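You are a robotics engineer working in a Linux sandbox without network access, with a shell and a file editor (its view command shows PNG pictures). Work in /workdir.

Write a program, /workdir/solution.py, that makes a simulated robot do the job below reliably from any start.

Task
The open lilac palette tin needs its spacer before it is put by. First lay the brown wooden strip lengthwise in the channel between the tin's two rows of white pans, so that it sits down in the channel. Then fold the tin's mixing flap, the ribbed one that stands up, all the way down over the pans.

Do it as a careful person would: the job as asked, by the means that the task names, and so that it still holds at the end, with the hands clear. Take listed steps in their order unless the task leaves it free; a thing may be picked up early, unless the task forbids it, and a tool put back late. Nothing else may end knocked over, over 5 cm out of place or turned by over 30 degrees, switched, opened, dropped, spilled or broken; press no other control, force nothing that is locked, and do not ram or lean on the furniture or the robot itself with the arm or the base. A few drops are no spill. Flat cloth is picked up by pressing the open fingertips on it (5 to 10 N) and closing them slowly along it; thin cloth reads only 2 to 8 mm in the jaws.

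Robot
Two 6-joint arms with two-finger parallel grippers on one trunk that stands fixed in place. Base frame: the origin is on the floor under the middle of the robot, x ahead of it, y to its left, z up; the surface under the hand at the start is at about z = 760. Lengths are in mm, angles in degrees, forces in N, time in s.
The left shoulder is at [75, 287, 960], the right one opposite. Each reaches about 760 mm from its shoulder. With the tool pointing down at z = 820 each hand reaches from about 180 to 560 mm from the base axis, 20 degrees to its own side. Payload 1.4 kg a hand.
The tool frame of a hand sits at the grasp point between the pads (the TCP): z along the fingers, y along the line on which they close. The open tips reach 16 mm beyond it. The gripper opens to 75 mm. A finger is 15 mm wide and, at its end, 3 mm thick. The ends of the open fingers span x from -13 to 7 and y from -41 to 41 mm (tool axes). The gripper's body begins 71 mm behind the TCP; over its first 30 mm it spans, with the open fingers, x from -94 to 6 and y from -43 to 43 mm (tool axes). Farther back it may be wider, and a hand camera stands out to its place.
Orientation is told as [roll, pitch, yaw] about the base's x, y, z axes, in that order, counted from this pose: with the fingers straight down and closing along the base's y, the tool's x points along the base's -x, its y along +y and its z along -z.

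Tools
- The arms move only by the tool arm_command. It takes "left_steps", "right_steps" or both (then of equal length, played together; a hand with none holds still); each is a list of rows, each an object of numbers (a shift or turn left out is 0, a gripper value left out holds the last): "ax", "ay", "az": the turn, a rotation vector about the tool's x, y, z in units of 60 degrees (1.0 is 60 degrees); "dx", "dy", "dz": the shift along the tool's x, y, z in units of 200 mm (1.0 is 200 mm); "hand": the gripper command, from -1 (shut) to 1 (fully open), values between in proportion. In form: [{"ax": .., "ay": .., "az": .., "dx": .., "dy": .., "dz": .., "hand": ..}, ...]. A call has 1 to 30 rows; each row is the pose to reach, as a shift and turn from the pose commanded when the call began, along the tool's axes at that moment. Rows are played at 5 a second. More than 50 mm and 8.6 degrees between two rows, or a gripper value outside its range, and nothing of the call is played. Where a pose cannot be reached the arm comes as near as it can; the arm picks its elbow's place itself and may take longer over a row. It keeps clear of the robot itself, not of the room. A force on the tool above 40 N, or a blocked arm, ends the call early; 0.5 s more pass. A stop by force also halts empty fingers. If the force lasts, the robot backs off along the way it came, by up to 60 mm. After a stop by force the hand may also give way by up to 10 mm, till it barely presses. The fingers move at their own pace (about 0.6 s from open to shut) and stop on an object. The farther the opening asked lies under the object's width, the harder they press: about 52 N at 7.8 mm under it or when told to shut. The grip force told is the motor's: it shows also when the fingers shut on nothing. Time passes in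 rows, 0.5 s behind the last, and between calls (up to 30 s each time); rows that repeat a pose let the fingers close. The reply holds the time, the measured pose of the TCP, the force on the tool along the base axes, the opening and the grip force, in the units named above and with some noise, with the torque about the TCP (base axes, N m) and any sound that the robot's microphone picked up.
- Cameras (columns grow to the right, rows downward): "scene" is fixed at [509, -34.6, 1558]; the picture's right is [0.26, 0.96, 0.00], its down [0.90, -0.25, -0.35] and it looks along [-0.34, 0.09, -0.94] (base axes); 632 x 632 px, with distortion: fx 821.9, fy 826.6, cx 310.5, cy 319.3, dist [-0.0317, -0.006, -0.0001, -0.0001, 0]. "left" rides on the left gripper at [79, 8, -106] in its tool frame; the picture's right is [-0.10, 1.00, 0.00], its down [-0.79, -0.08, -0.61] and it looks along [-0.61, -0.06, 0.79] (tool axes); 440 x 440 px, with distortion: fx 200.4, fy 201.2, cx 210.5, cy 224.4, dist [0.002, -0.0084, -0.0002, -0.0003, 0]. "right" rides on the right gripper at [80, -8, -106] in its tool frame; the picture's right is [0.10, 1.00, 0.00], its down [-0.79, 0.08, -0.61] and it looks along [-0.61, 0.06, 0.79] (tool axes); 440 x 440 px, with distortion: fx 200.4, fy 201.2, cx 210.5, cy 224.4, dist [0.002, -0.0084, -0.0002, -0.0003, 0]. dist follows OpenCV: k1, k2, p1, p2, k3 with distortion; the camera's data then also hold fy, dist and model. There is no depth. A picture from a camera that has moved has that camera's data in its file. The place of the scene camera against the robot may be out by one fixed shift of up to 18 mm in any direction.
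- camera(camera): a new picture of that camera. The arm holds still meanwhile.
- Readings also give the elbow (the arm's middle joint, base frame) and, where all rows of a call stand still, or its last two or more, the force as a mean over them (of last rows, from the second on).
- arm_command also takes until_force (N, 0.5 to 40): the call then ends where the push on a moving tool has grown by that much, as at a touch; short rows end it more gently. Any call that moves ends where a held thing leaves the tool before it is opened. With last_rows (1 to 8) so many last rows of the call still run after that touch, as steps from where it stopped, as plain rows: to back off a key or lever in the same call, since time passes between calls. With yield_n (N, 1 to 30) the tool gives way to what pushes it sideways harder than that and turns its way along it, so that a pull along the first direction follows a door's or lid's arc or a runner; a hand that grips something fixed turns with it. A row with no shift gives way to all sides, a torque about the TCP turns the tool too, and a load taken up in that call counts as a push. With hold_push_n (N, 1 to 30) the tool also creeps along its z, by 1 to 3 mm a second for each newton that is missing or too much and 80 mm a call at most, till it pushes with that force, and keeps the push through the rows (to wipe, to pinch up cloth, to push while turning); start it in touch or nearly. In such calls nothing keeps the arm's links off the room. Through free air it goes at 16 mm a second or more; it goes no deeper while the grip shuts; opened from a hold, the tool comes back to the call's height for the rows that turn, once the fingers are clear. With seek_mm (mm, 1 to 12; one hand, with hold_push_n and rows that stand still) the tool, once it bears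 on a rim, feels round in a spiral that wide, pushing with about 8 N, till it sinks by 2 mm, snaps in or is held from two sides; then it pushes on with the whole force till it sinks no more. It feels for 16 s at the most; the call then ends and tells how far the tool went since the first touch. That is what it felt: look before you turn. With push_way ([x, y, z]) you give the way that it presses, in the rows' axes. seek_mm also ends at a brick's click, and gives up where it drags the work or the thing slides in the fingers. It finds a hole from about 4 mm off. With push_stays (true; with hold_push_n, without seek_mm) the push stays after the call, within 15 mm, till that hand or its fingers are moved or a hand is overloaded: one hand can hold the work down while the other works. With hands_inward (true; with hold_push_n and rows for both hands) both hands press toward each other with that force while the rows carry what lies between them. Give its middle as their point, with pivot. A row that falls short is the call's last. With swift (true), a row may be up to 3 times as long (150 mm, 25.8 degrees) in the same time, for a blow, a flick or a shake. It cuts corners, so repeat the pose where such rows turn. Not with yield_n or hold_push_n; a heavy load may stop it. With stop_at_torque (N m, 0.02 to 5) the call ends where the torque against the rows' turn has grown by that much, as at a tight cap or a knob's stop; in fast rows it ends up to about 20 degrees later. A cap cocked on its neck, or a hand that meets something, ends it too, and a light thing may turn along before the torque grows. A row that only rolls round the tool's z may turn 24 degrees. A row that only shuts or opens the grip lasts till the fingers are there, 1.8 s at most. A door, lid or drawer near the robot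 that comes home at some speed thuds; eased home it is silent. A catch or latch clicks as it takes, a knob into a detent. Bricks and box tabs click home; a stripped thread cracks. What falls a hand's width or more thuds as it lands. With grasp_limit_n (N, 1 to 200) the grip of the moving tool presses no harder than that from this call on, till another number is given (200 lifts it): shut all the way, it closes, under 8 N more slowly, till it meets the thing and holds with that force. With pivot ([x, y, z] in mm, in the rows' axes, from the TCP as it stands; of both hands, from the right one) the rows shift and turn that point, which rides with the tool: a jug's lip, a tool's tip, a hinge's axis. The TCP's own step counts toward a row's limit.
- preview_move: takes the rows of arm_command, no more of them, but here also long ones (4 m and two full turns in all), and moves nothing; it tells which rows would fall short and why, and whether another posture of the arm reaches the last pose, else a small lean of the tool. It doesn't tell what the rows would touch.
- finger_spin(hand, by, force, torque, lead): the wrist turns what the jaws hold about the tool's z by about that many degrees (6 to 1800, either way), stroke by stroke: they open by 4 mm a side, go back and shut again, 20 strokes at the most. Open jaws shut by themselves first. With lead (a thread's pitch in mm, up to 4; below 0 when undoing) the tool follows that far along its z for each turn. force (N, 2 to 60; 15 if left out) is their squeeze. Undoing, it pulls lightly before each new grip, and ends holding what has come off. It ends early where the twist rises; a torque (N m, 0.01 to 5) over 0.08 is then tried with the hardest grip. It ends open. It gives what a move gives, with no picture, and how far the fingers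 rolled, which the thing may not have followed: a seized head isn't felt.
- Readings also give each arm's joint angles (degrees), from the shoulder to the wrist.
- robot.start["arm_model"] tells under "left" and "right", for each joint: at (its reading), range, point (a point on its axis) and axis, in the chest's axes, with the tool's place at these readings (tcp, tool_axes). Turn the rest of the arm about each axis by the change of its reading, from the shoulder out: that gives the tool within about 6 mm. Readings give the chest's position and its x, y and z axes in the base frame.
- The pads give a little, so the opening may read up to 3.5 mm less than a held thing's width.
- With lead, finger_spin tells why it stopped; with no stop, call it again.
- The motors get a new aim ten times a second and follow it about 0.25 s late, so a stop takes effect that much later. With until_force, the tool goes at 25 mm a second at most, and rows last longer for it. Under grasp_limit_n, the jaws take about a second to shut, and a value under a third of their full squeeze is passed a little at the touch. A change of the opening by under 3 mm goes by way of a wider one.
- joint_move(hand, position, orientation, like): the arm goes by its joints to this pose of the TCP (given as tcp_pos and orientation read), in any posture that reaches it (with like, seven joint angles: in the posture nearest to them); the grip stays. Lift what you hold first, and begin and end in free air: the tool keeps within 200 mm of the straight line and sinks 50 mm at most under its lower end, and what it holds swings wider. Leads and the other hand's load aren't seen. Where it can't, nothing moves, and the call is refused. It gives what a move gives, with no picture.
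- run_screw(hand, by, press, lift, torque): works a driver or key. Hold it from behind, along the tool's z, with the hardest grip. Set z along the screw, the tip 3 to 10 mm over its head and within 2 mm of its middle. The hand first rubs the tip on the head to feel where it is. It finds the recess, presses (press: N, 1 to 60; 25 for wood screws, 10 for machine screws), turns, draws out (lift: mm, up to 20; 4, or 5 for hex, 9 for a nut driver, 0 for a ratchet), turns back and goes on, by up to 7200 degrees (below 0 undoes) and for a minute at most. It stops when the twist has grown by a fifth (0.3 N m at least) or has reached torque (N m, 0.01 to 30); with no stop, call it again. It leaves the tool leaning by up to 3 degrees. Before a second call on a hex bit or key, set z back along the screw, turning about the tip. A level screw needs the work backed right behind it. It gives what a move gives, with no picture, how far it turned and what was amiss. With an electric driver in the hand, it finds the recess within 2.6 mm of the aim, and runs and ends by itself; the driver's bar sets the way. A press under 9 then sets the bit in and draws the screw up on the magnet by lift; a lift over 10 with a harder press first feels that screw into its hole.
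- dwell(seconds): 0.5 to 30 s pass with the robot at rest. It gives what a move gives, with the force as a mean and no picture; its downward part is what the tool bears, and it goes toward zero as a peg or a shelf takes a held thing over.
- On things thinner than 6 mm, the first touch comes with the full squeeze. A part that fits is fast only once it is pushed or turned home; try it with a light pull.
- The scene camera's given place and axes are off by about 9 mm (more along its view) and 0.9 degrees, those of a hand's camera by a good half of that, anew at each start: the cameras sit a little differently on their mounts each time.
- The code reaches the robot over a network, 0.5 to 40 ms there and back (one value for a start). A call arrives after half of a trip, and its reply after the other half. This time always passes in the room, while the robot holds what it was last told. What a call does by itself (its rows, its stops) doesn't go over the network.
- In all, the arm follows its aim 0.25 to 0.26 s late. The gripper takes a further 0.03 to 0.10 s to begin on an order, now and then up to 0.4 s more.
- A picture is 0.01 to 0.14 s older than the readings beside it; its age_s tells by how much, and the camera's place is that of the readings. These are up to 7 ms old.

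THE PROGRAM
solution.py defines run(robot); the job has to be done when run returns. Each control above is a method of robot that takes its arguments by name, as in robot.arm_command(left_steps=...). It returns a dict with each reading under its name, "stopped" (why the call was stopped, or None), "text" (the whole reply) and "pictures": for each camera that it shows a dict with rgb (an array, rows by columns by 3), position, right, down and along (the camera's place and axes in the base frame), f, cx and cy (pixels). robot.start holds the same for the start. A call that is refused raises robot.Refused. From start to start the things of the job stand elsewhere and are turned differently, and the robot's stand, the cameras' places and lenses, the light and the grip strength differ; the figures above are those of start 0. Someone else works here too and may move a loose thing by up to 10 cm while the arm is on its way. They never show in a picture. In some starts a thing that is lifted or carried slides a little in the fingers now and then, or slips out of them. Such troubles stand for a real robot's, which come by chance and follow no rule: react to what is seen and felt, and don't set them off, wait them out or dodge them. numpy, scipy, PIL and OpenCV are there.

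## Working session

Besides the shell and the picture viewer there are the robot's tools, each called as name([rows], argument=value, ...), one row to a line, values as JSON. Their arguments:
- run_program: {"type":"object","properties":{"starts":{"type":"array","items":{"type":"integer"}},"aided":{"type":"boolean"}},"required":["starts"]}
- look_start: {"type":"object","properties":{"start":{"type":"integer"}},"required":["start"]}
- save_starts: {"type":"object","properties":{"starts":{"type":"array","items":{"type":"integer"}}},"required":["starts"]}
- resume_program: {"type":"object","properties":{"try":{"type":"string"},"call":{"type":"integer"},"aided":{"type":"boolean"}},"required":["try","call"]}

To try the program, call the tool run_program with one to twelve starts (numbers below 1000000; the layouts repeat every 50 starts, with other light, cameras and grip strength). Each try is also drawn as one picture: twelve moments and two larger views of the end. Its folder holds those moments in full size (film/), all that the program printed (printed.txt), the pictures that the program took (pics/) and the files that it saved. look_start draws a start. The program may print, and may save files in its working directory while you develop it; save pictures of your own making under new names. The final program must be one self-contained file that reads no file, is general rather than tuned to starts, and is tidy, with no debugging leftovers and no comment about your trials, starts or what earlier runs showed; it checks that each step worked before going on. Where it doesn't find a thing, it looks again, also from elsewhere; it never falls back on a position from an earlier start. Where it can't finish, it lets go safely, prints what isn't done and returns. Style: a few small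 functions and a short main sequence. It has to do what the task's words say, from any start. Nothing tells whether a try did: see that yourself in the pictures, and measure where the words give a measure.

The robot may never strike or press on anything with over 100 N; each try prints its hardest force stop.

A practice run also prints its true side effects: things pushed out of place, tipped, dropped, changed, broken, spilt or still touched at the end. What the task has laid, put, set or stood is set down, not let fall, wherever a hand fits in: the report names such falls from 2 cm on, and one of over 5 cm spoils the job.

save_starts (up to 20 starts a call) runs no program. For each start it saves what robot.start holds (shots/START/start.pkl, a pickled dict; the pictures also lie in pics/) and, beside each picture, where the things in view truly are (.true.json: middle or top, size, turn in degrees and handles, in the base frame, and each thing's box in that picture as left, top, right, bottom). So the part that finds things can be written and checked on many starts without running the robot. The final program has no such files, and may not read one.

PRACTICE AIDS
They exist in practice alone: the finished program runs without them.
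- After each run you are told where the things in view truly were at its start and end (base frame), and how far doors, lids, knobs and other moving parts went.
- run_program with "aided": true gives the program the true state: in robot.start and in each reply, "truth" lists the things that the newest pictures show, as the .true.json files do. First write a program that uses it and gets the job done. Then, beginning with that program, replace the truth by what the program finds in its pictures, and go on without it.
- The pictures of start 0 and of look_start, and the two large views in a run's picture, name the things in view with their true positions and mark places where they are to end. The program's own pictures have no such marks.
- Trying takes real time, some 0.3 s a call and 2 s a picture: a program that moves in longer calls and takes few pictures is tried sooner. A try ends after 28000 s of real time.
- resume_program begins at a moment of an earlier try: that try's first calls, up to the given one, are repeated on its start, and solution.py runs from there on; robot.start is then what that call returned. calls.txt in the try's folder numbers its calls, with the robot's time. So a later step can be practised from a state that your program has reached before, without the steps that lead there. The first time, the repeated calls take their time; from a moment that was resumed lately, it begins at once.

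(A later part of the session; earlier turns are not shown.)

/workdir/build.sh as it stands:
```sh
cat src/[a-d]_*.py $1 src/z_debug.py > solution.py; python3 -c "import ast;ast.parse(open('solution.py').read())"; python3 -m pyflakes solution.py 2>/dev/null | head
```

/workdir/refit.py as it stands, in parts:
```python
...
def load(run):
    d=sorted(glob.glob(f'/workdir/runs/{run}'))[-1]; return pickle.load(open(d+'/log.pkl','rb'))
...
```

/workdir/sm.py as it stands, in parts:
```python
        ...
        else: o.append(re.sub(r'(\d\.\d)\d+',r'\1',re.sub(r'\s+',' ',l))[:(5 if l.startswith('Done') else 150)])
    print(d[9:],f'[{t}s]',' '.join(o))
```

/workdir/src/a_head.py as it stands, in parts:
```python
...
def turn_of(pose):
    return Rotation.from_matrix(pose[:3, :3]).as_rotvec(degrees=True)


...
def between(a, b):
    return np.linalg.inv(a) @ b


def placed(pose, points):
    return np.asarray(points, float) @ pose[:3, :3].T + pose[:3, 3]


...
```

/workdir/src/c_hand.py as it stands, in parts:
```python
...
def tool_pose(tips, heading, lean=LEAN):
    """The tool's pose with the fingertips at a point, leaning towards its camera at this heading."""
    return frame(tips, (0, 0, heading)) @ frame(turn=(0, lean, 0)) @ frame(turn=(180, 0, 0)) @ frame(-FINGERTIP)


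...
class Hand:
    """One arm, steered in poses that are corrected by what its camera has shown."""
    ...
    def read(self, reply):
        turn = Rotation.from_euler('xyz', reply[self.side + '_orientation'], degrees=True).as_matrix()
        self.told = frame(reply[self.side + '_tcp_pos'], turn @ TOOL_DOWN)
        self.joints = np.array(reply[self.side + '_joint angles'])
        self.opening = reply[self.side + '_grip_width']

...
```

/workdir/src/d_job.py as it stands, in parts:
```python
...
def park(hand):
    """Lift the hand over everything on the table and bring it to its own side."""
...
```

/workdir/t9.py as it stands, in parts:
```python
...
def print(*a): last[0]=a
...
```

```bash
cd /workdir; python3 sm.py 021
```

```text
start10 [179.1s] PICK l 3.1 d4.8 w13.4 held@23 [-10.9 0.7 -2.6](337 138 791 y127) PICK r 1.6 d5.4 w13.9 held@65 [-9.9 -0.5 -0.8](324 -42 789 y90) <66:tin 0.59> ROLL 12 s(-1.7,25.2) s(-3.4,3.0) s(-1.6,6.5) s(-0.3,-5.8) s(0.1,-5.2) WOOD 1.00 TOP@97 x2 0.4 sv4 {[104]['heard: thud']} FLAP 2.8 wood 0.0 lilac 0.8 Done:
start11 [277.5s] PICK l 1.9 d4.8 w13.9 held@26 [-10.1 0.3 -1.7](445 127 789 y43) <58:str 0.33> PICK r 1.2 d3.9 w13.8 held@87 [-11. -0.1 -2.2](371 33 795 y-92) ROLL 10 s(1.2,24.5) s(-1.9,5.6) s(-3.8,6.4) s(-1.2,8.9) s(-3.2,8.4) s(2.2,1.1) s(0.2,8.8) s(-2.8,4.3) s(-0.3,-5.9) s(-0.0,-6.1) WOOD 1.00 TOP@130 x4 1.3 sv7 {[138]['heard: thud']} FLAP 2.9 wood 0.0 lilac 0.6 Done:
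start13 [179.4s] PICK l 2.2 d3.9 w13.8 held@24 [-9. 0. -3.](383 108 794 y159) PICK r 2.5 d4.8 w13.9 held@65 [-8.8 -0.3 -2.6](376 -34 788 y88) ROLL 12 s(1.8,24.9) s(0.2,7.0) s(-2.5,7.1) s(-0.5,-6.0) s(-0.2,-5.3) WOOD 1.00 TOP@97 x3 1.3 sv10 {[105]['heard: thud']} FLAP 2.4 wood 0.0 lilac 0.8 Done:
start14 [177.0s] <11:str 0.55> {[22]stopped in row 1 (left hand): the force on the tool passed its limit at 41 N (the readings} PICK l 2.1 {[23]["left hand out of reach, approached as far as the arm can: row 3 (row 3: the arm would me} {[24]["left hand out of reach, approached as far as the arm can: row 1 (row 1: the arm would me} {[25]["left hand out of reach, approached as far as the arm can: row 1 (row 1: the arm would me} {[26]["left hand out of reach, approached as far as the arm can: row 1 (row 1: the arm would me} {[27]["left hand out of reach, approached as far as the arm can: row 1 (row 1: the arm would me} {[28]["left hand out of reach, approached as far as the arm can: row 1 (row 1: the arm would me} d9.3 w13.7 held@31 [-8.7 0.6 1.4](308 169 791 y151) PICK r 1.1 d4.4 w13.4 held@71 [-9.5 0. -1.7](285 39 790 y87) ROLL 12 s(2.2,16.4) s(-4.6,7.2) s(-2.4,8.3) s(-0.2,-7.0) s(0.1,-6.7) WOOD 1.00 TOP@102 x2 1.2 sv5 {[109]['heard: thud']} FLAP 2.0 wood 0.0 lilac 0.9 Done:
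start15 [142.0s] PICK r 1.0 d5.2 w13.6 held@27 [-10.3 -0.2 -0.8](373 52 788 y28) ROLL 12 s(-1.7,22.1) s(-0.2,6.7) s(-1.8,7.2) s(-0.4,-7.1) s(-0.0,-5.3) WOOD 1.00 TOP@60 x1 1.4 sv7 {[67]['heard: thud']} FLAP 2.8 wood 0.0 lilac 0.8 Done:
start16 [180.8s] PICK l 2.3 d5.6 w13.7 held@23 [-11.3 0.2 -1.9](426 109 789 y-11) PICK r 2.1 d5.1 w13.7 held@65 [-10.4 -0.7 -2. ](376 -30 796 y-83) ROLL 9 s(-2.7,23.6) s(-0.5,8.3) s(-3.2,5.8) s(-2.6,8.4) s(-0.7,-7.0) s(-0.4,-5.7) WOOD 1.00 TOP@98 x3 0.6 sv6 {[106]['heard: thud']} FLAP 2.8 wood 0.0 lilac 0.8 Done:
start17 [566.6s] {[14]["right hand out of reach, approached as far as the arm can: row 2 (row 2: the arm would m} {[15]["right hand out of reach, approached as far as the arm can: row 1 (row 1: the arm would m} {[16]["right hand out of reach, approached as far as the arm can: row 1 (row 1: the arm would m} {[17]["right hand out of reach, approached as far as the arm can: row 1 (row 1: the arm would m} {[18]["right hand out of reach, approached as far as the arm can: row 1 (row 1: the arm would m} {[19]["right hand out of reach, approached as far as the arm can: row 1 (row 1: the arm would m} {[21]["right hand out of reach, approached as far as the arm can: row 1 (row 1: the arm would m} {[22]["right hand out of reach, approached as far as the arm can: row 1 (row 1: the arm would m} PICK r 25.4 {[23]["right hand out of reach, approached as far as the arm can: row 1 (row 1: the arm would m} {[24]["right hand out of reach, approached as far as the arm can: row 1 (row 1: the arm would m} {[25]["right hand out of reach, approached as far as the arm can: row 1 (row 1: the arm would m} {[26]["right hand out of reach, approached as far as the arm can: row 1 (row 1: the arm would m} {[27]["right hand out of reach, approached as far as the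 arm can: row 1 (row 1: the arm would m} {[28]["right hand out of reach, approached as far as the arm can: row 1 (row 1: the arm would m} d-13.5 w0.0 <32:str 0.28> held@32 [ -7.8 0.1 -20.2](315 157 765 y19) {[47]["right hand out of reach, approached as far as the arm can: row 4 (row 4: the arm would m} {[49]["right hand out of reach, approached as far as the arm can: row 1 (row 1: the arm would m} {[50]["right hand out of reach, approached as far as the arm can: row 1 (row 1: the arm would m} {[51]["right hand out of reach, approached as far as the arm can: row 1 (row 1: the arm would m} {[52]["right hand out of reach, approached as far as the arm can: row 1 (row 1: the arm would m} {[53]["right hand out of reach, approached as far as the arm can: row 1 (row 1: the arm would m} {[54]["right hand out of reach, approached as far as the arm can: row 1 (row 1: the arm would m} {[56]["right hand out of reach, approached as far as the arm can: row 1 (row 1: the arm would m} {[57]["right hand out of reach, approached as far as the arm can: row 1 (row 1: the arm would m} PICK r 25.8 {[58]["right hand out of reach, approached as far as the arm can: row 1 (row 1: the arm would m} {[59]["right hand out of reach, approached as far as the arm can: row 1 (row 1: the arm would m} {[60]["right hand out of reach, approached as far as the arm can: row 1 (row 1: the arm would m} {[61]["right hand out of reach, approached as far as the arm can: row 1 (row 1: the arm would m} {[62]["right hand out of reach, approached as far as the arm can: row 1 (row 1: the arm would m} {[63]["right hand out of reach, approached as far as the arm can: row 1 (row 1: the arm would m} d-11.7 w0.1 <67:str 0.27> held@67 [-10.2 -2.3 -18.2](315 157 765 y19) {[83]["right hand out of reach, approached as far as the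 arm can: row 4 (row 4: the arm would m} {[85]["right hand out of reach, approached as far as the arm can: row 1 (row 1: the arm would m} {[86]["right hand out of reach, approached as far as the arm can: row 1 (row 1: the arm would m} {[87]["right hand out of reach, approached as far as the arm can: row 1 (row 1: the arm would m} {[88]["right hand out of reach, approached as far as the arm can: row 1 (row 1: the arm would m} {[89]["right hand out of reach, approached as far as the arm can: row 1 (row 1: the arm would m} {[90]["right hand out of reach, approached as far as the arm can: row 1 (row 1: the arm would m} {[92]["right hand out of reach, approached as far as the arm can: row 1 (row 1: the arm would m} {[93]["right hand out of reach, approached as far as the arm can: row 1 (row 1: the arm would m} PICK r 27.4 {[94]["right hand out of reach, approached as far as the arm can: row 1 (row 1: the arm would m} {[95]["right hand out of reach, approached as far as the arm can: row 1 (row 1: the arm would m} {[96]["right hand out of reach, approached as far as the arm can: row 1 (row 1: the arm would m} {[97]["right hand out of reach, approached as far as the arm can: row 1 (row 1: the arm would m} {[98]["right hand out of reach, approached as far as the arm can: row 1 (row 1: the arm would m} {[99]["right hand out of reach, approached as far as the arm can: row 1 (row 1: the arm would m} d-14.8 w0.0 <103:str 0.42> held@103 [ -9.2 -2.2 -21.4](315 157 765 y19) {[118]["right hand out of reach, approached as far as the arm can: row 4 (row 4: the arm would m} {[120]["right hand out of reach, approached as far as the arm can: row 1 (row 1: the arm would m} {[121]["right hand out of reach, approached as far as the arm can: row 1 (row 1: the arm would m} {[122]["right hand out of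 reach, approached as far as the arm can: row 1 (row 1: the arm would m} {[123]["right hand out of reach, approached as far as the arm can: row 1 (row 1: the arm would m} {[124]["right hand out of reach, approached as far as the arm can: row 1 (row 1: the arm would m} {[125]["right hand out of reach, approached as far as the arm can: row 1 (row 1: the arm would m} {[127]["right hand out of reach, approached as far as the arm can: row 1 (row 1: the arm would m} {[128]["right hand out of reach, approached as far as the arm can: row 1 (row 1: the arm would m} PICK r 26.9 {[129]["right hand out of reach, approached as far as the arm can: row 1 (row 1: the arm would m} {[130]["right hand out of reach, approached as far as the arm can: row 1 (row 1: the arm would m} {[131]["right hand out of reach, approached as far as the arm can: row 1 (row 1: the arm would m} {[132]["right hand out of reach, approached as far as the arm can: row 1 (row 1: the arm would m} {[133]["right hand out of reach, approached as far as the arm can: row 1 (row 1: the arm would m} {[134]["right hand out of reach, approached as far as the arm can: row 1 (row 1: the arm would m} d-14.0 w0.0 <138:str 0.22> held@138 [ -9.7 -2. -20.6](315 157 765 y19) {[153]["right hand out of reach, approached as far as the arm can: row 4 (row 4: the arm would m} {[155]["right hand out of reach, approached as far as the arm can: row 1 (row 1: the arm would m} {[156]["right hand out of reach, approached as far as the arm can: row 1 (row 1: the arm would m} {[157]["right hand out of reach, approached as far as the arm can: row 1 (row 1: the arm would m} {[158]["right hand out of reach, approached as far as the arm can: row 1 (row 1: the arm would m} {[159]["right hand out of reach, approached as far as the arm can: row 1 (row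 1: the arm would m} {[160]["right hand out of reach, approached as far as the arm can: row 1 (row 1: the arm would m} {[162]["right hand out of reach, approached as far as the arm can: row 1 (row 1: the arm would m} {[163]["right hand out of reach, approached as far as the arm can: row 1 (row 1: the arm would m} PICK r 27.0 {[164]["right hand out of reach, approached as far as the arm can: row 1 (row 1: the arm would m} {[165]["right hand out of reach, approached as far as the arm can: row 1 (row 1: the arm would m} {[166]["right hand out of reach, approached as far as the arm can: row 1 (row 1: the arm would m} {[167]["right hand out of reach, approached as far as the arm can: row 1 (row 1: the arm would m} {[168]["right hand out of reach, approached as far as the arm can: row 1 (row 1: the arm would m} {[169]["right hand out of reach, approached as far as the arm can: row 1 (row 1: the arm would m} d-14.8 w0.0 <173:str 0.26> held@173 [-10.4 -2.5 -21.4](315 157 765 y19) {[188]["right hand out of reach, approached as far as the arm can: row 4 (row 4: the arm would m} {[190]["right hand out of reach, approached as far as the arm can: row 1 (row 1: the arm would m} {[191]["right hand out of reach, approached as far as the arm can: row 1 (row 1: the arm would m} {[192]["right hand out of reach, approached as far as the arm can: row 1 (row 1: the arm would m} {[193]["right hand out of reach, approached as far as the arm can: row 1 (row 1: the arm would m} {[194]["right hand out of reach, approached as far as the arm can: row 1 (row 1: the arm would m} {[195]["right hand out of reach, approached as far as the arm can: row 1 (row 1: the arm would m} {[197]["right hand out of reach, approached as far as the arm can: row 1 (row 1: the arm would m} {[198]["right hand out of reach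, approached as far as the arm can: row 1 (row 1: the arm would m} PICK r 25.2 {[199]["right hand out of reach, approached as far as the arm can: row 1 (row 1: the arm would m} {[200]["right hand out of reach, approached as far as the arm can: row 1 (row 1: the arm would m} {[201]["right hand out of reach, approached as far as the arm can: row 1 (row 1: the arm would m} {[202]["right hand out of reach, approached as far as the arm can: row 1 (row 1: the arm would m} {[203]["right hand out of reach, approached as far as the arm can: row 1 (row 1: the arm would m} {[204]["right hand out of reach, approached as far as the arm can: row 1 (row 1: the arm would m} d-13.1 w0.0 <208:str 0.42> held@208 [-10. -3.1 -19.7](315 157 765 y19) {[223]["right hand out of reach, approached as far as the arm can: row 6 (row 6: the arm would m} {[226]["right hand out of reach, approached as far as the arm can: row 2 (row 2: the arm would m} {[227]["right hand out of reach, approached as far as the arm can: row 1 (row 1: the arm would m} {[228]["right hand out of reach, approached as far as the arm can: row 1 (row 1: the arm would m} {[229]["right hand out of reach, approached as far as the arm can: row 1 (row 1: the arm would m} {[230]["right hand out of reach, approached as far as the arm can: row 1 (row 1: the arm would m} {[231]["right hand out of reach, approached as far as the arm can: row 1 (row 1: the arm would m} {[233]["right hand out of reach, approached as far as the arm can: row 1 (row 1: the arm would m} {[234]["right hand out of reach, approached as far as the arm can: row 1 (row 1: the arm would m} PICK r 21.5 {[235]["right hand out of reach, approached as far as the arm can: row 1 (row 1: the arm would m} {[236]["right hand out of reach, approached as far as the arm can: row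 1 (row 1: the arm would m} {[237]["right hand out of reach, approached as far as the arm can: row 1 (row 1: the arm would m} {[238]["right hand out of reach, approached as far as the arm can: row 1 (row 1: the arm would m} {[239]["right hand out of reach, approached as far as the arm can: row 1 (row 1: the arm would m} {[240]["right hand out of reach, approached as far as the arm can: row 1 (row 1: the arm would m} d-9.6 w0.2 <244:str 0.23> held@244 [ -8.7 1.7 -16.3](315 157 765 y19) {[261]["right hand out of reach, approached as far as the arm can: row 2 (row 2: the arm would m} {[262]["right hand out of reach, approached as far as the arm can: row 1 (row 1: the arm would m} {[263]["right hand out of reach, approached as far as the arm can: row 1 (row 1: the arm would m} {[264]["right hand out of reach, approached as far as the arm can: row 1 (row 1: the arm would m} {[265]["right hand out of reach, approached as far as the arm can: row 1 (row 1: the arm would m} {[266]["right hand out of reach, approached as far as the arm can: row 1 (row 1: the arm would m} {[268]["right hand out of reach, approached as far as the arm can: row 1 (row 1: the arm would m} {[269]["right hand out of reach, approached as far as the arm can: row 1 (row 1: the arm would m} PICK r 24.9 {[270]["right hand out of reach, approached as far as the arm can: row 1 (row 1: the arm would m} {[271]["right hand out of reach, approached as far as the arm can: row 1 (row 1: the arm would m} {[272]["right hand out of reach, approached as far as the arm can: row 1 (row 1: the arm would m} {[273]["right hand out of reach, approached as far as the arm can: row 1 (row 1: the arm would m} {[274]["right hand out of reach, approached as far as the arm can: row 1 (row 1: the arm would m} {[275]["right hand out of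 reach, approached as far as the arm can: row 1 (row 1: the arm would m} d-13.0 w0.0 <279:str 0.43> held@279 [ -7.8 -2. -19.6](315 157 765 y19) {[295]["right hand out of reach, approached as far as the arm can: row 4 (row 4: the arm would m} {[297]["right hand out of reach, approached as far as the arm can: row 1 (row 1: the arm would m} {[298]["right hand out of reach, approached as far as the arm can: row 1 (row 1: the arm would m} {[299]["right hand out of reach, approached as far as the arm can: row 1 (row 1: the arm would m} {[300]["right hand out of reach, approached as far as the arm can: row 1 (row 1: the arm would m} {[301]["right hand out of reach, approached as far as the arm can: row 1 (row 1: the arm would m} {[302]["right hand out of reach, approached as far as the arm can: row 1 (row 1: the arm would m} {[304]["right hand out of reach, approached as far as the arm can: row 1 (row 1: the arm would m} {[305]["right hand out of reach, approached as far as the arm can: row 1 (row 1: the arm would m} PICK r 25.7 {[306]["right hand out of reach, approached as far as the arm can: row 1 (row 1: the arm would m} {[307]["right hand out of reach, approached as far as the arm can: row 1 (row 1: the arm would m} {[308]["right hand out of reach, approached as far as the arm can: row 1 (row 1: the arm would m} {[309]["right hand out of reach, approached as far as the arm can: row 1 (row 1: the arm would m} {[310]["right hand out of reach, approached as far as the arm can: row 1 (row 1: the arm would m} {[311]["right hand out of reach, approached as far as the arm can: row 1 (row 1: the arm would m} d-13.6 w0.1 <315:str 0.29> held@315 [ -9. -1.4 -20.1](315 157 765 y19) {[330]["right hand out of reach, approached as far as the arm can: row 4 (row 4: the arm would m} {[332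]["right hand out of reach, approached as far as the arm can: row 1 (row 1: the arm would m} {[333]["right hand out of reach, approached as far as the arm can: row 1 (row 1: the arm would m} {[334]["right hand out of reach, approached as far as the arm can: row 1 (row 1: the arm would m} {[335]["right hand out of reach, approached as far as the arm can: row 1 (row 1: the arm would m} {[336]["right hand out of reach, approached as far as the arm can: row 1 (row 1: the arm would m} {[337]["right hand out of reach, approached as far as the arm can: row 1 (row 1: the arm would m} {[339]["right hand out of reach, approached as far as the arm can: row 1 (row 1: the arm would m} {[340]["right hand out of reach, approached as far as the arm can: row 1 (row 1: the arm would m} PICK r 28.7 {[341]["right hand out of reach, approached as far as the arm can: row 1 (row 1: the arm would m} {[342]["right hand out of reach, approached as far as the arm can: row 1 (row 1: the arm would m} {[343]["right hand out of reach, approached as far as the arm can: row 1 (row 1: the arm would m} {[344]["right hand out of reach, approached as far as the arm can: row 1 (row 1: the arm would m} {[345]["right hand out of reach, approached as far as the arm can: row 1 (row 1: the arm would m} {[346]["right hand out of reach, approached as far as the arm can: row 1 (row 1: the arm would m} d-14.1 w0.0 <350:str 0.23> held@350 [-10.8 -1.1 -20.7](315 157 765 y19) {[365]["right hand out of reach, approached as far as the arm can: row 4 (row 4: the arm would m} {[367]["right hand out of reach, approached as far as the arm can: row 1 (row 1: the arm would m} {[368]["right hand out of reach, approached as far as the arm can: row 1 (row 1: the arm would m} {[369]["right hand out of reach, approached as far as the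 arm can: row 1 (row 1: the arm would m} {[370]["right hand out of reach, approached as far as the arm can: row 1 (row 1: the arm would m} {[371]["right hand out of reach, approached as far as the arm can: row 1 (row 1: the arm would m} {[372]["right hand out of reach, approached as far as the arm can: row 1 (row 1: the arm would m} {[374]["right hand out of reach, approached as far as the arm can: row 1 (row 1: the arm would m} {[375]["right hand out of reach, approached as far as the arm can: row 1 (row 1: the arm would m} PICK r 26.2 {[376]["right hand out of reach, approached as far as the arm can: row 1 (row 1: the arm would m} {[377]["right hand out of reach, approached as far as the arm can: row 1 (row 1: the arm would m} {[378]["right hand out of reach, approached as far as the arm can: row 1 (row 1: the arm would m} {[379]["right hand out of reach, approached as far as the arm can: row 1 (row 1: the arm would m} {[380]["right hand out of reach, approached as far as the arm can: row 1 (row 1: the arm would m} {[381]["right hand out of reach, approached as far as the arm can: row 1 (row 1: the arm would m} d-13.2 w0.0 <385:str 0.23> held@385 [ -8.8 -2. -19.9](315 157 765 y19) {[400]["right hand out of reach, approached as far as the arm can: row 4 (row 4: the arm would m} {[402]["right hand out of reach, approached as far as the arm can: row 1 (row 1: the arm would m} {[403]["right hand out of reach, approached as far as the arm can: row 1 (row 1: the arm would m} {[404]["right hand out of reach, approached as far as the arm can: row 1 (row 1: the arm would m} {[405]["right hand out of reach, approached as far as the arm can: row 1 (row 1: the arm would m} {[406]["right hand out of reach, approached as far as the arm can: row 1 (row 1: the arm would m} {[407]["right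 hand out of reach, approached as far as the arm can: row 1 (row 1: the arm would m} {[409]["right hand out of reach, approached as far as the arm can: row 1 (row 1: the arm would m} {[410]["right hand out of reach, approached as far as the arm can: row 1 (row 1: the arm would m} PICK r 26.4 {[411]["right hand out of reach, approached as far as the arm can: row 1 (row 1: the arm would m} {[412]["right hand out of reach, approached as far as the arm can: row 1 (row 1: the arm would m} {[413]["right hand out of reach, approached as far as the arm can: row 1 (row 1: the arm would m} {[414]["right hand out of reach, approached as far as the arm can: row 1 (row 1: the arm would m} {[415]["right hand out of reach, approached as far as the arm can: row 1 (row 1: the arm would m} {[416]["right hand out of reach, approached as far as the arm can: row 1 (row 1: the arm would m} d-14.9 w0.0 <420:str 0.43> held@420 [ -8.7 -3. -21.5](315 157 765 y19) {[437]["right hand out of reach, approached as far as the arm can: row 4 (row 4: the arm would m} {[438]["right hand out of reach, approached as far as the arm can: row 2 (row 2: the arm would m} {[440]["right hand out of reach, approached as far as the arm can: row 1 (row 1: the arm would m} {[441]["right hand out of reach, approached as far as the arm can: row 1 (row 1: the arm would m} {[442]["right hand out of reach, approached as far as the arm can: row 1 (row 1: the arm would m} {[443]["right hand out of reach, approached as far as the arm can: row 1 (row 1: the arm would m} {[444]["right hand out of reach, approached as far as the arm can: row 1 (row 1: the arm would m} {[445]["right hand out of reach, approached as far as the arm can: row 1 (row 1: the arm would m} {[447]["right hand out of reach, approached as far as the arm can: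 row 1 (row 1: the arm would m} {[448]["right hand out of reach, approached as far as the arm can: row 1 (row 1: the arm would m} PICK r 26.2 {[449]["right hand out of reach, approached as far as the arm can: row 1 (row 1: the arm would m} {[450]["right hand out of reach, approached as far as the arm can: row 1 (row 1: the arm would m} {[451]["right hand out of reach, approached as far as the arm can: row 1 (row 1: the arm would m} {[452]["right hand out of reach, approached as far as the arm can: row 1 (row 1: the arm would m} {[453]["right hand out of reach, approached as far as the arm can: row 1 (row 1: the arm would m} {[454]["right hand out of reach, approached as far as the arm can: row 1 (row 1: the arm would m} d-14.2 w0.0 <458:str 0.41> held@458 [ -8.5 -3.5 -20.9](315 157 765 y19) {[473]["right hand out of reach, approached as far as the arm can: row 4 (row 4: the arm would m} {[475]["right hand out of reach, approached as far as the arm can: row 1 (row 1: the arm would m} {[476]["right hand out of reach, approached as far as the arm can: row 1 (row 1: the arm would m} {[477]["right hand out of reach, approached as far as the arm can: row 1 (row 1: the arm would m} {[478]["right hand out of reach, approached as far as the arm can: row 1 (row 1: the arm would m} {[479]["right hand out of reach, approached as far as the arm can: row 1 (row 1: the arm would m} {[480]["right hand out of reach, approached as far as the arm can: row 1 (row 1: the arm would m} {[482]["right hand out of reach, approached as far as the arm can: row 1 (row 1: the arm would m} {[483]["right hand out of reach, approached as far as the arm can: row 1 (row 1: the arm would m} PICK r 26.2 {[484]["right hand out of reach, approached as far as the arm can: row 1 (row 1: the arm would m} {[485]["right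 hand out of reach, approached as far as the arm can: row 1 (row 1: the arm would m} {[486]["right hand out of reach, approached as far as the arm can: row 1 (row 1: the arm would m} {[487]["right hand out of reach, approached as far as the arm can: row 1 (row 1: the arm would m} {[488]["right hand out of reach, approached as far as the arm can: row 1 (row 1: the arm would m} {[489]["right hand out of reach, approached as far as the arm can: row 1 (row 1: the arm would m} d-12.7 w0.2 <493:str 0.20> held@493 [-10. -2.7 -19.3](315 157 765 y19) Not done: the strip is not laid and the flap is not folded (the strip would not go into the channel).
start18 [145.0s] <8:str 0.59> PICK r 2.9 d4.4 w13.6 held@37 [-10.4 -1.1 -3.5](325 98 796 y-60) ROLL 12 s(3.1,17.3) s(-5.3,5.4) s(-2.5,6.4) s(-0.8,-6.1) s(-0.6,-6.7) WOOD 1.00 TOP@68 x2 0.6 sv10 {[75]['heard: thud']} FLAP 2.6 wood 0.0 lilac 0.7 Done:
start19 [172.4s] PICK l 2.8 d4.6 w13.5 held@24 [-10.5 0.4 -3. ](375 69 791 y-79) PICK r 2.1 d4.4 w13.7 held@64 [-9.8 -0.4 -2.6](326 -78 791 y-91) ROLL 12 s(-0.8,24.1) s(-2.0,2.5) s(-0.1,-5.7) s(0.1,-5.1) WOOD 1.00 TOP@94 x4 1.4 sv6 {[101]['heard: thud']} FLAP 2.3 wood 0.0 lilac 0.8 Done:
start20 [137.4s] PICK r 2.5 d4.3 w13.7 held@24 [-9.8 -0. -2.9](328 98 795 y18) ROLL 12 s(-3.2,21.0) s(-1.9,6.2) s(1.0,-1.2) s(-0.6,7.3) s(-2.2,7.5) s(-2.8,8.8) s(-0.6,-6.3) s(-0.2,-6.6) WOOD 1.00 TOP@61 x1 0.3 sv7 {[68]['heard: thud']} FLAP 2.6 wood 0.0 lilac 0.8 Done:
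```

```bash
cd /workdir && python3 - <<'E'
s=open('sm.py').read()
s=s.replace("print(d[9:],f'[{t}s]',' '.join(o))","x=re.sub(r'(\\{\\[\\d+\\]\\W*\\w+ hand out of reach[^}]*\\} )+',lambda m:m[0][:m[0].index(']')+1]+'REACH x%d} '%m[0].count('{'),' '.join(o)).replace(\"['heard: thud']\",'thud'); print(d[9:],f'[{t}s]',x if len(x)<900 else x[:750]+' ... '+x[-120:])")
open('sm.py','w').write(s)
E
grep -v "fit " runs/021_start17/trace.txt | sed 's/, (\[[^]]*\], None, None, [0-9.]*)//' | awk '/\[(9|1[0-5])\]/' | cut -c1-420; echo;  grep -v "fit " runs/021_start14/trace.txt | sed 's/, (\[[^]]*\], None, None, [0-9.]*)//' | awk '/\[(1[5-9]|2[0-3])\]/' | cut -c1-420; python3 - <<'E'
import pickle
for d,cs,s in (('runs/021_start17',(12,14,15),'right'),('runs/021_start14',(20,21,22,23,24),'left')):
    L,F=pickle.load(open(d+'/log.pkl','rb'))
    for c in cs: print(c,L[c][2][s+'_joint angles'],L[c][2][s+'_elbow'])
E
```

```text
   [9] r 18.3 [301.6, 164.9, 892.8] [4.5, -28.4, 18.9] F [-3.6, -9.3, -1.6] w 33.7  
   [10] r 19.3 [302.7, 168.4, 843.8] [4.7, -28.6, 18.8] F [1.5, 2.8, 1.7] w 33.7  
   [11] picture right [([315.0, 157.0, 765.0], 19.0, 0, None)]
   [12] r 25.4 [299.1, 169.1, 811.5] [4.2, -29.5, 17.6] F [-1.2, -1.2, 0.2] w 33.7  
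   [13] picture right [([315.0, 157.0, 765.0], 19.0, 0, None)]
   [14] r 26.7 [299.3, 171.6, 811.9] [4.7, -29.9, 17.4] F [-0.5, 0.4, 1.8] w 33.7  ["right hand out of reach, approached as far as the arm can: row 2 (row 2: the arm would meet the robot's body; short by 7.0 mm and 0.0 degrees)"]
   [15] r 27.5 [299.5, 171.6, 811.2] [4.7, -29.8, 17.4] F [0.1, -0.1, 1.1] w 33.7  ["right hand out of reach, approached as far as the arm can: row 1 (row 1: the arm would meet the robot's body; short by 6.0 mm and 0.0 degrees)"]

   [15] picture left [([314.0, 168.0, 765.0], 150.0, 0, None)]
   [16] l 30.4 [300.0, 157.8, 790.2] [-0.1, -30.2, -26.2] F [0.3, -3.0, 3.0] w 34.0  
   [17] l 31.2 [299.6, 158.3, 788.1] [0.0, -30.2, -26.2] F [-4.0, 1.3, 8.0] w 34.0  
   [18] l 31.9 [299.4, 158.1, 787.6] [0.0, -30.2, -26.2] F [-5.2, 2.6, 15.0] w 34.1  
   [19] l 32.6 [299.4, 158.2, 786.8] [-0.1, -30.2, -26.3] F [-9.5, 4.3, 22.5] w 34.1  
   [20] l 33.4 [299.2, 158.3, 785.9] [-0.1, -30.1, -26.3] F [-11.0, 5.2, 29.5] w 34.1  
   [21] l 34.1 [298.0, 159.3, 783.5] [-0.1, -29.7, -26.4] F [-11.2, 5.2, 32.1] w 34.1  
   [22] l 35.0 [298.3, 158.5, 788.0] [-0.3, -29.7, -26.5] F [-2.5, 1.3, 6.5] w 34.2 stopped in row 1 (left hand): the force on the tool passed its limit at 41 N (the readings are from after the stop); the commanded pose is now the measured one ['stopped in row 1 (left hand): the force on the tool passed its limit at 41 N (the readings are from after the stop); the commanded pose is now the measured one']
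   [23] l 36.2 [299.0, 158.4, 788.4] [0.1, -29.3, -25.9] F [2.5, -1.9, 1.8] w 34.2  ["left hand out of reach, approached as far as the arm can: row 3 (row 3: the arm would meet the robot's body; short by 5.0 mm and 2.0 degrees)"]
12 [65.6, 49.6, 0.0, 74.1, 32.5, 108.4, 43.0] [150.0, -100.3, 1130.0]
14 [65.7, 49.6, 0.0, 74.2, 31.9, 108.4, 43.0] [150.0, -100.3, 1130.0]
15 [65.7, 49.7, 0.0, 74.1, 31.8, 108.4, 43.0] [149.9, -94.8, 1129.9]
20 [31.4, 6.7, 0.0, 152.0, -8.7, 92.5, 4.4] [102.8, 272.2, 1220.7]
21 [31.3, 7.2, 0.0, 152.0, -8.8, 92.3, 4.3] [108.6, 272.2, 1221.1]
22 [31.3, 6.2, 0.0, 151.6, -7.3, 92.0, 4.1] [101.0, 273.1, 1223.9]
23 [31.6, 6.3, 0.0, 151.0, -6.4, 92.9, 5.0] [99.2, 273.7, 1219.9]
24 [31.6, 6.3, 0.0, 151.0, -6.4, 92.9, 5.0] [100.7, 271.6, 1222.3]
```

```bash
cd /workdir && cat > x/prev.py <<'E'
def run(robot):
    hands = Hand(robot, 'left'), Hand(robot, 'right')
    for h in hands: park(h)
    r = robot._r
    def prev(h, poses):
        steps = [np.r_[s[:3, 3] / 200, turn_of(s) / 60] for s in (between(h.aim, a) for a in poses)]
        return r.preview_move(**{h.side + '_steps': [dict(zip(('dx', 'dy', 'dz', 'ax', 'ay', 'az'), s.tolist())) for s in steps]})
    a = prev(hands[1], [tool_pose((310, 160, z), 199) for z in (872, 800, 770, 745)])
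    print(a['text'], list(a))
    a = prev(hands[1], [tool_pose((400, 60, z), 199) for z in (872, 800, 770, 745)])
    print(a['text'], list(a))
    import re
    for h in hands:
      for y in (-100, 0, 100, 170, 250):
        for lean in (26, 12):
          out = []
          for heading in (120, 150, 180, 210, 240):
            xs = list(range(400, 170, -10))
            t = prev(h, [tool_pose((400, y, 872), heading, lean)] + [tool_pose((x, y, 748), heading, lean) for x in xs])['text']
            m = re.search(r'row (\d+)([^;]*)', t)
            out.append('ok' if not m else '%d%s' % (xs[max(int(m[1]) - 2, 0)], 'b' if 'body' in m[2] else '?'))
          print(h.side, y, lean, out)
E
sh build.sh x/prev.py
```

```text
(no output)
```

run_program(starts=[17], aided=true)

```text
start 17: the program ran to its end; ended at 12 s after 104 calls; force stops 0; side effects: none; picture: runs/022_start17/film.png
truly, at the start (base frame, mm): wooden strip middle [315.0, 157.0, 765.0], turned 19.0 degrees; pan rack channel top [409.0, -5.0, 765.0], turned -90.0 degrees; mixing flap middle [369.0, -5.0, 809.0], turned to 100.0 degrees (shut 0.0, open 184.0); half pan middle [390.0, -55.0, 770.0], turned -90.0 degrees; half pan middle [427.0, -55.0, 770.0], turned -90.0 degrees; half pan middle [390.0, -38.0, 770.0], turned -90.0 degrees; half pan middle [427.0, -38.0, 770.0], turned -90.0 degrees; half pan middle [390.0, -22.0, 770.0], turned -90.0 degrees; half pan middle [427.0, -22.0, 770.0], turned -90.0 degrees; half pan middle [390.0, -5.0, 770.0], turned -90.0 degrees; palette tin middle [409.0, -5.0, 769.0], turned -90.0 degrees; pan rack middle [409.0, -5.0, 768.0], turned -90.0 degrees; half pan middle [427.0, -5.0, 770.0], turned -90.0 degrees; half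 pan middle [390.0, 12.0, 770.0], turned -90.0 degrees; half pan middle [427.0, 12.0, 770.0], turned -90.0 degrees; paint tube middle [550.0, -224.0, 769.0], turned -87.0 degrees
truly, at the end (base frame, mm): wooden strip middle [315.0, 157.0, 765.0], turned 19.0 degrees; pan rack channel top [409.0, -5.0, 765.0], turned -90.0 degrees; mixing flap middle [369.0, -5.0, 809.0], turned to 100.0 degrees (shut 0.0, open 184.0); steel ruler middle [410.0, 540.0, 761.0], turned -89.0 degrees; pencil middle [455.0, 519.0, 763.0], turned -93.0 degrees; paint tube middle [553.0, -363.0, 769.0], turned -86.0 degrees; paint tube middle [552.0, -339.0, 769.0], turned -91.0 degrees; paint tube middle [562.0, -387.0, 769.0], turned -78.0 degrees; paint tube middle [557.0, -308.0, 769.0], turned -86.0 degrees; paint tube middle [552.0, -283.0, 769.0], turned -89.0 degrees; paint tube middle [554.0, -256.0, 769.0], turned -90.0 degrees; watercolour paper sheet middle [545.0, 500.0, 760.0]; paint tube middle [550.0, -224.0, 769.0], turned -87.0 degrees; tube cap middle [591.0, -360.0, 774.0], turned -86.0 degrees; tube cap middle [591.0, -339.0, 774.0], turned -91.0 degrees; tube cap middle [599.0, -379.0, 774.0], turned -78.0 degrees
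truly, parts that move: mixing flap turns from 0 (shut) to 184 (open) degrees: 100 at the start, 100 to 100 on the way, 100 at the end
```

```bash
cd /workdir && grep -v "^ " runs/022_start17/trace.txt | cut -c1-700
```

```text
every row is in reach ['stopped', 'text', 'every row is in reach', 'truth', 'pictures']
every row is in reach ['stopped', 'text', 'every row is in reach', 'truth', 'pictures']
left -100 26 ['230b', '280b', '300b', '400?', '400?']
left -100 12 ['400?', '400?', '400?', '400?', '400?']
left 0 26 ['230b', '280b', '300b', '290b', '290?']
left 0 12 ['220b', '260b', '270b', '260b', '230?']
left 100 26 ['230b', '280b', '300b', '290b', '250b']
left 100 12 ['220b', '260b', '270b', '260b', '230b']
left 170 26 ['230b', '280b', '300b', '290b', '250b']
left 170 12 ['220b', '260b', '270b', '260b', '230b']
left 250 26 ['230b', '280b', '300b', '290b', '250b']
left 250 12 ['220b', '260b', '270b', '260b', '230b']
right -100 26 ['250b', '290b', '300b', '280b', '230b']
right -100 12 ['230b', '260b', '270b', '260b', '220b']
right 0 26 ['290?', '290b', '300b', '280b', '230b']
right 0 12 ['230?', '260b', '270b', '260b', '220b']
right 100 26 ['400?', '400?', '300b', '280b', '230b']
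right 100 12 ['400?', '400?', '400?', '400?', '400?']
right 170 26 ['400?', '400?', '400?', '400?', '400?']
right 170 12 ['400?', '400?', '400?', '400?', '400?']
right 250 26 ['400?', '400?', '400?', '400?', '400?']
right 250 12 ['400?', '400?', '400?', '400?', '400?']
cpu 5.541944747
```

```bash
cd /workdir && python3 - <<'E'
s=open('x/prev.py').read()
a=s.index("    a = prev(hands[1]"); 
s=s[:a]+'''    import re
    for h, y in zip(hands, (150, -60)):
      for heading, lean in ((180, 26), (180, 31), (140, 26), (220, 26)):
        out = []
        for z in (740, 755, 770, 785, 800, 815, 830, 872):
            xs = list(range(325, 180, -5))
            t = prev(h, [tool_pose((400, y, 872), heading, lean)] + [tool_pose((x, y, z), heading, lean) for x in xs])['text']
            m = re.search(r'row (\\d+)([^;]*)', t)
            if not m: out.append('ok'); continue
            x = xs[max(int(m[1]) - 2, 0)]; c = placed(tool_pose((x, y, z), heading, lean), (79, 0, -106))
            out.append('%d:%d%s(%d,%d)' % (z, x, 'b' if 'body' in m[2] else '?', c[0], c[2]))
        print(h.side, heading, lean, *out)
    print(t)
'''
open('x/prev.py','w').write(s)
E
sh build.sh x/prev.py
```

```text
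(no output)
```

run_program(starts=[17], aided=true)

```text
start 17: the program ran to its end; ended at 10 s after 66 calls; force stops 0; side effects: none; picture: runs/023_start17/film.png
truly, at the start (base frame, mm): wooden strip middle [315.0, 157.0, 765.0], turned 19.0 degrees; pan rack channel top [409.0, -5.0, 765.0], turned -90.0 degrees; mixing flap middle [369.0, -5.0, 809.0], turned to 100.0 degrees (shut 0.0, open 184.0); half pan middle [390.0, -55.0, 770.0], turned -90.0 degrees; half pan middle [427.0, -55.0, 770.0], turned -90.0 degrees; half pan middle [390.0, -38.0, 770.0], turned -90.0 degrees; half pan middle [427.0, -38.0, 770.0], turned -90.0 degrees; half pan middle [390.0, -22.0, 770.0], turned -90.0 degrees; half pan middle [427.0, -22.0, 770.0], turned -90.0 degrees; half pan middle [390.0, -5.0, 770.0], turned -90.0 degrees; palette tin middle [409.0, -5.0, 769.0], turned -90.0 degrees; pan rack middle [409.0, -5.0, 768.0], turned -90.0 degrees; half pan middle [427.0, -5.0, 770.0], turned -90.0 degrees; half pan middle [390.0, 12.0, 770.0], turned -90.0 degrees; half pan middle [427.0, 12.0, 770.0], turned -90.0 degrees; paint tube middle [550.0, -224.0, 769.0], turned -87.0 degrees
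truly, at the end (base frame, mm): wooden strip middle [315.0, 157.0, 765.0], turned 19.0 degrees; pan rack channel top [409.0, -5.0, 765.0], turned -90.0 degrees; mixing flap middle [369.0, -5.0, 809.0], turned to 100.0 degrees (shut 0.0, open 184.0); steel ruler middle [410.0, 540.0, 761.0], turned -89.0 degrees; pencil middle [455.0, 519.0, 763.0], turned -93.0 degrees; paint tube middle [553.0, -363.0, 769.0], turned -86.0 degrees; paint tube middle [552.0, -339.0, 769.0], turned -91.0 degrees; paint tube middle [562.0, -387.0, 769.0], turned -78.0 degrees; paint tube middle [557.0, -308.0, 769.0], turned -86.0 degrees; paint tube middle [552.0, -283.0, 769.0], turned -89.0 degrees; paint tube middle [554.0, -256.0, 769.0], turned -90.0 degrees; watercolour paper sheet middle [545.0, 500.0, 760.0]; paint tube middle [550.0, -224.0, 769.0], turned -87.0 degrees; tube cap middle [591.0, -360.0, 774.0], turned -86.0 degrees; tube cap middle [591.0, -339.0, 774.0], turned -91.0 degrees; tube cap middle [599.0, -379.0, 774.0], turned -78.0 degrees
truly, parts that move: mixing flap turns from 0 (shut) to 184 (open) degrees: 100 at the start, 100 to 100 on the way, 100 at the end
```

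```bash
cd /workdir && grep -v "^ " runs/023_start17/trace.txt | cut -c1-400
```

```text
left 180 26 740:305b(185,817) 755:305b(185,832) 770:305b(185,847) 785:290b(170,862) 800:190b(70,877) ok ok ok
left 180 31 740:315b(189,806) 755:315b(189,821) 770:315b(189,836) 785:315b(189,851) 800:195b(69,866) 815:185b(59,881) ok ok
left 140 26 740:270b(178,817) 755:270b(178,832) 770:270b(178,847) 785:260b(168,862) 800:220b(128,877) 815:210b(118,892) 830:200b(108,907) 872:210b(118,949)
left 220 26 740:285b(193,817) 755:285b(193,832) 770:285b(193,847) 785:260b(168,862) 800:220b(128,877) 815:210b(118,892) 830:200b(108,907) ok
right 180 26 740:305b(185,817) 755:305b(185,832) 770:305b(185,847) 785:290b(170,862) 800:190b(70,877) ok ok ok
right 180 31 740:315b(189,806) 755:315b(189,821) 770:315b(189,836) 785:315b(189,851) 800:195b(69,866) 815:185b(59,881) ok ok
right 140 26 740:285b(193,817) 755:285b(193,832) 770:285b(193,847) 785:265b(173,862) 800:220b(128,877) 815:210b(118,892) 830:200b(108,907) ok
right 220 26 740:270b(178,817) 755:270b(178,832) 770:270b(178,847) 785:260b(168,862) 800:220b(128,877) 815:210b(118,892) 830:200b(108,907) ok
every row is in reach
cpu 4.627738506
```

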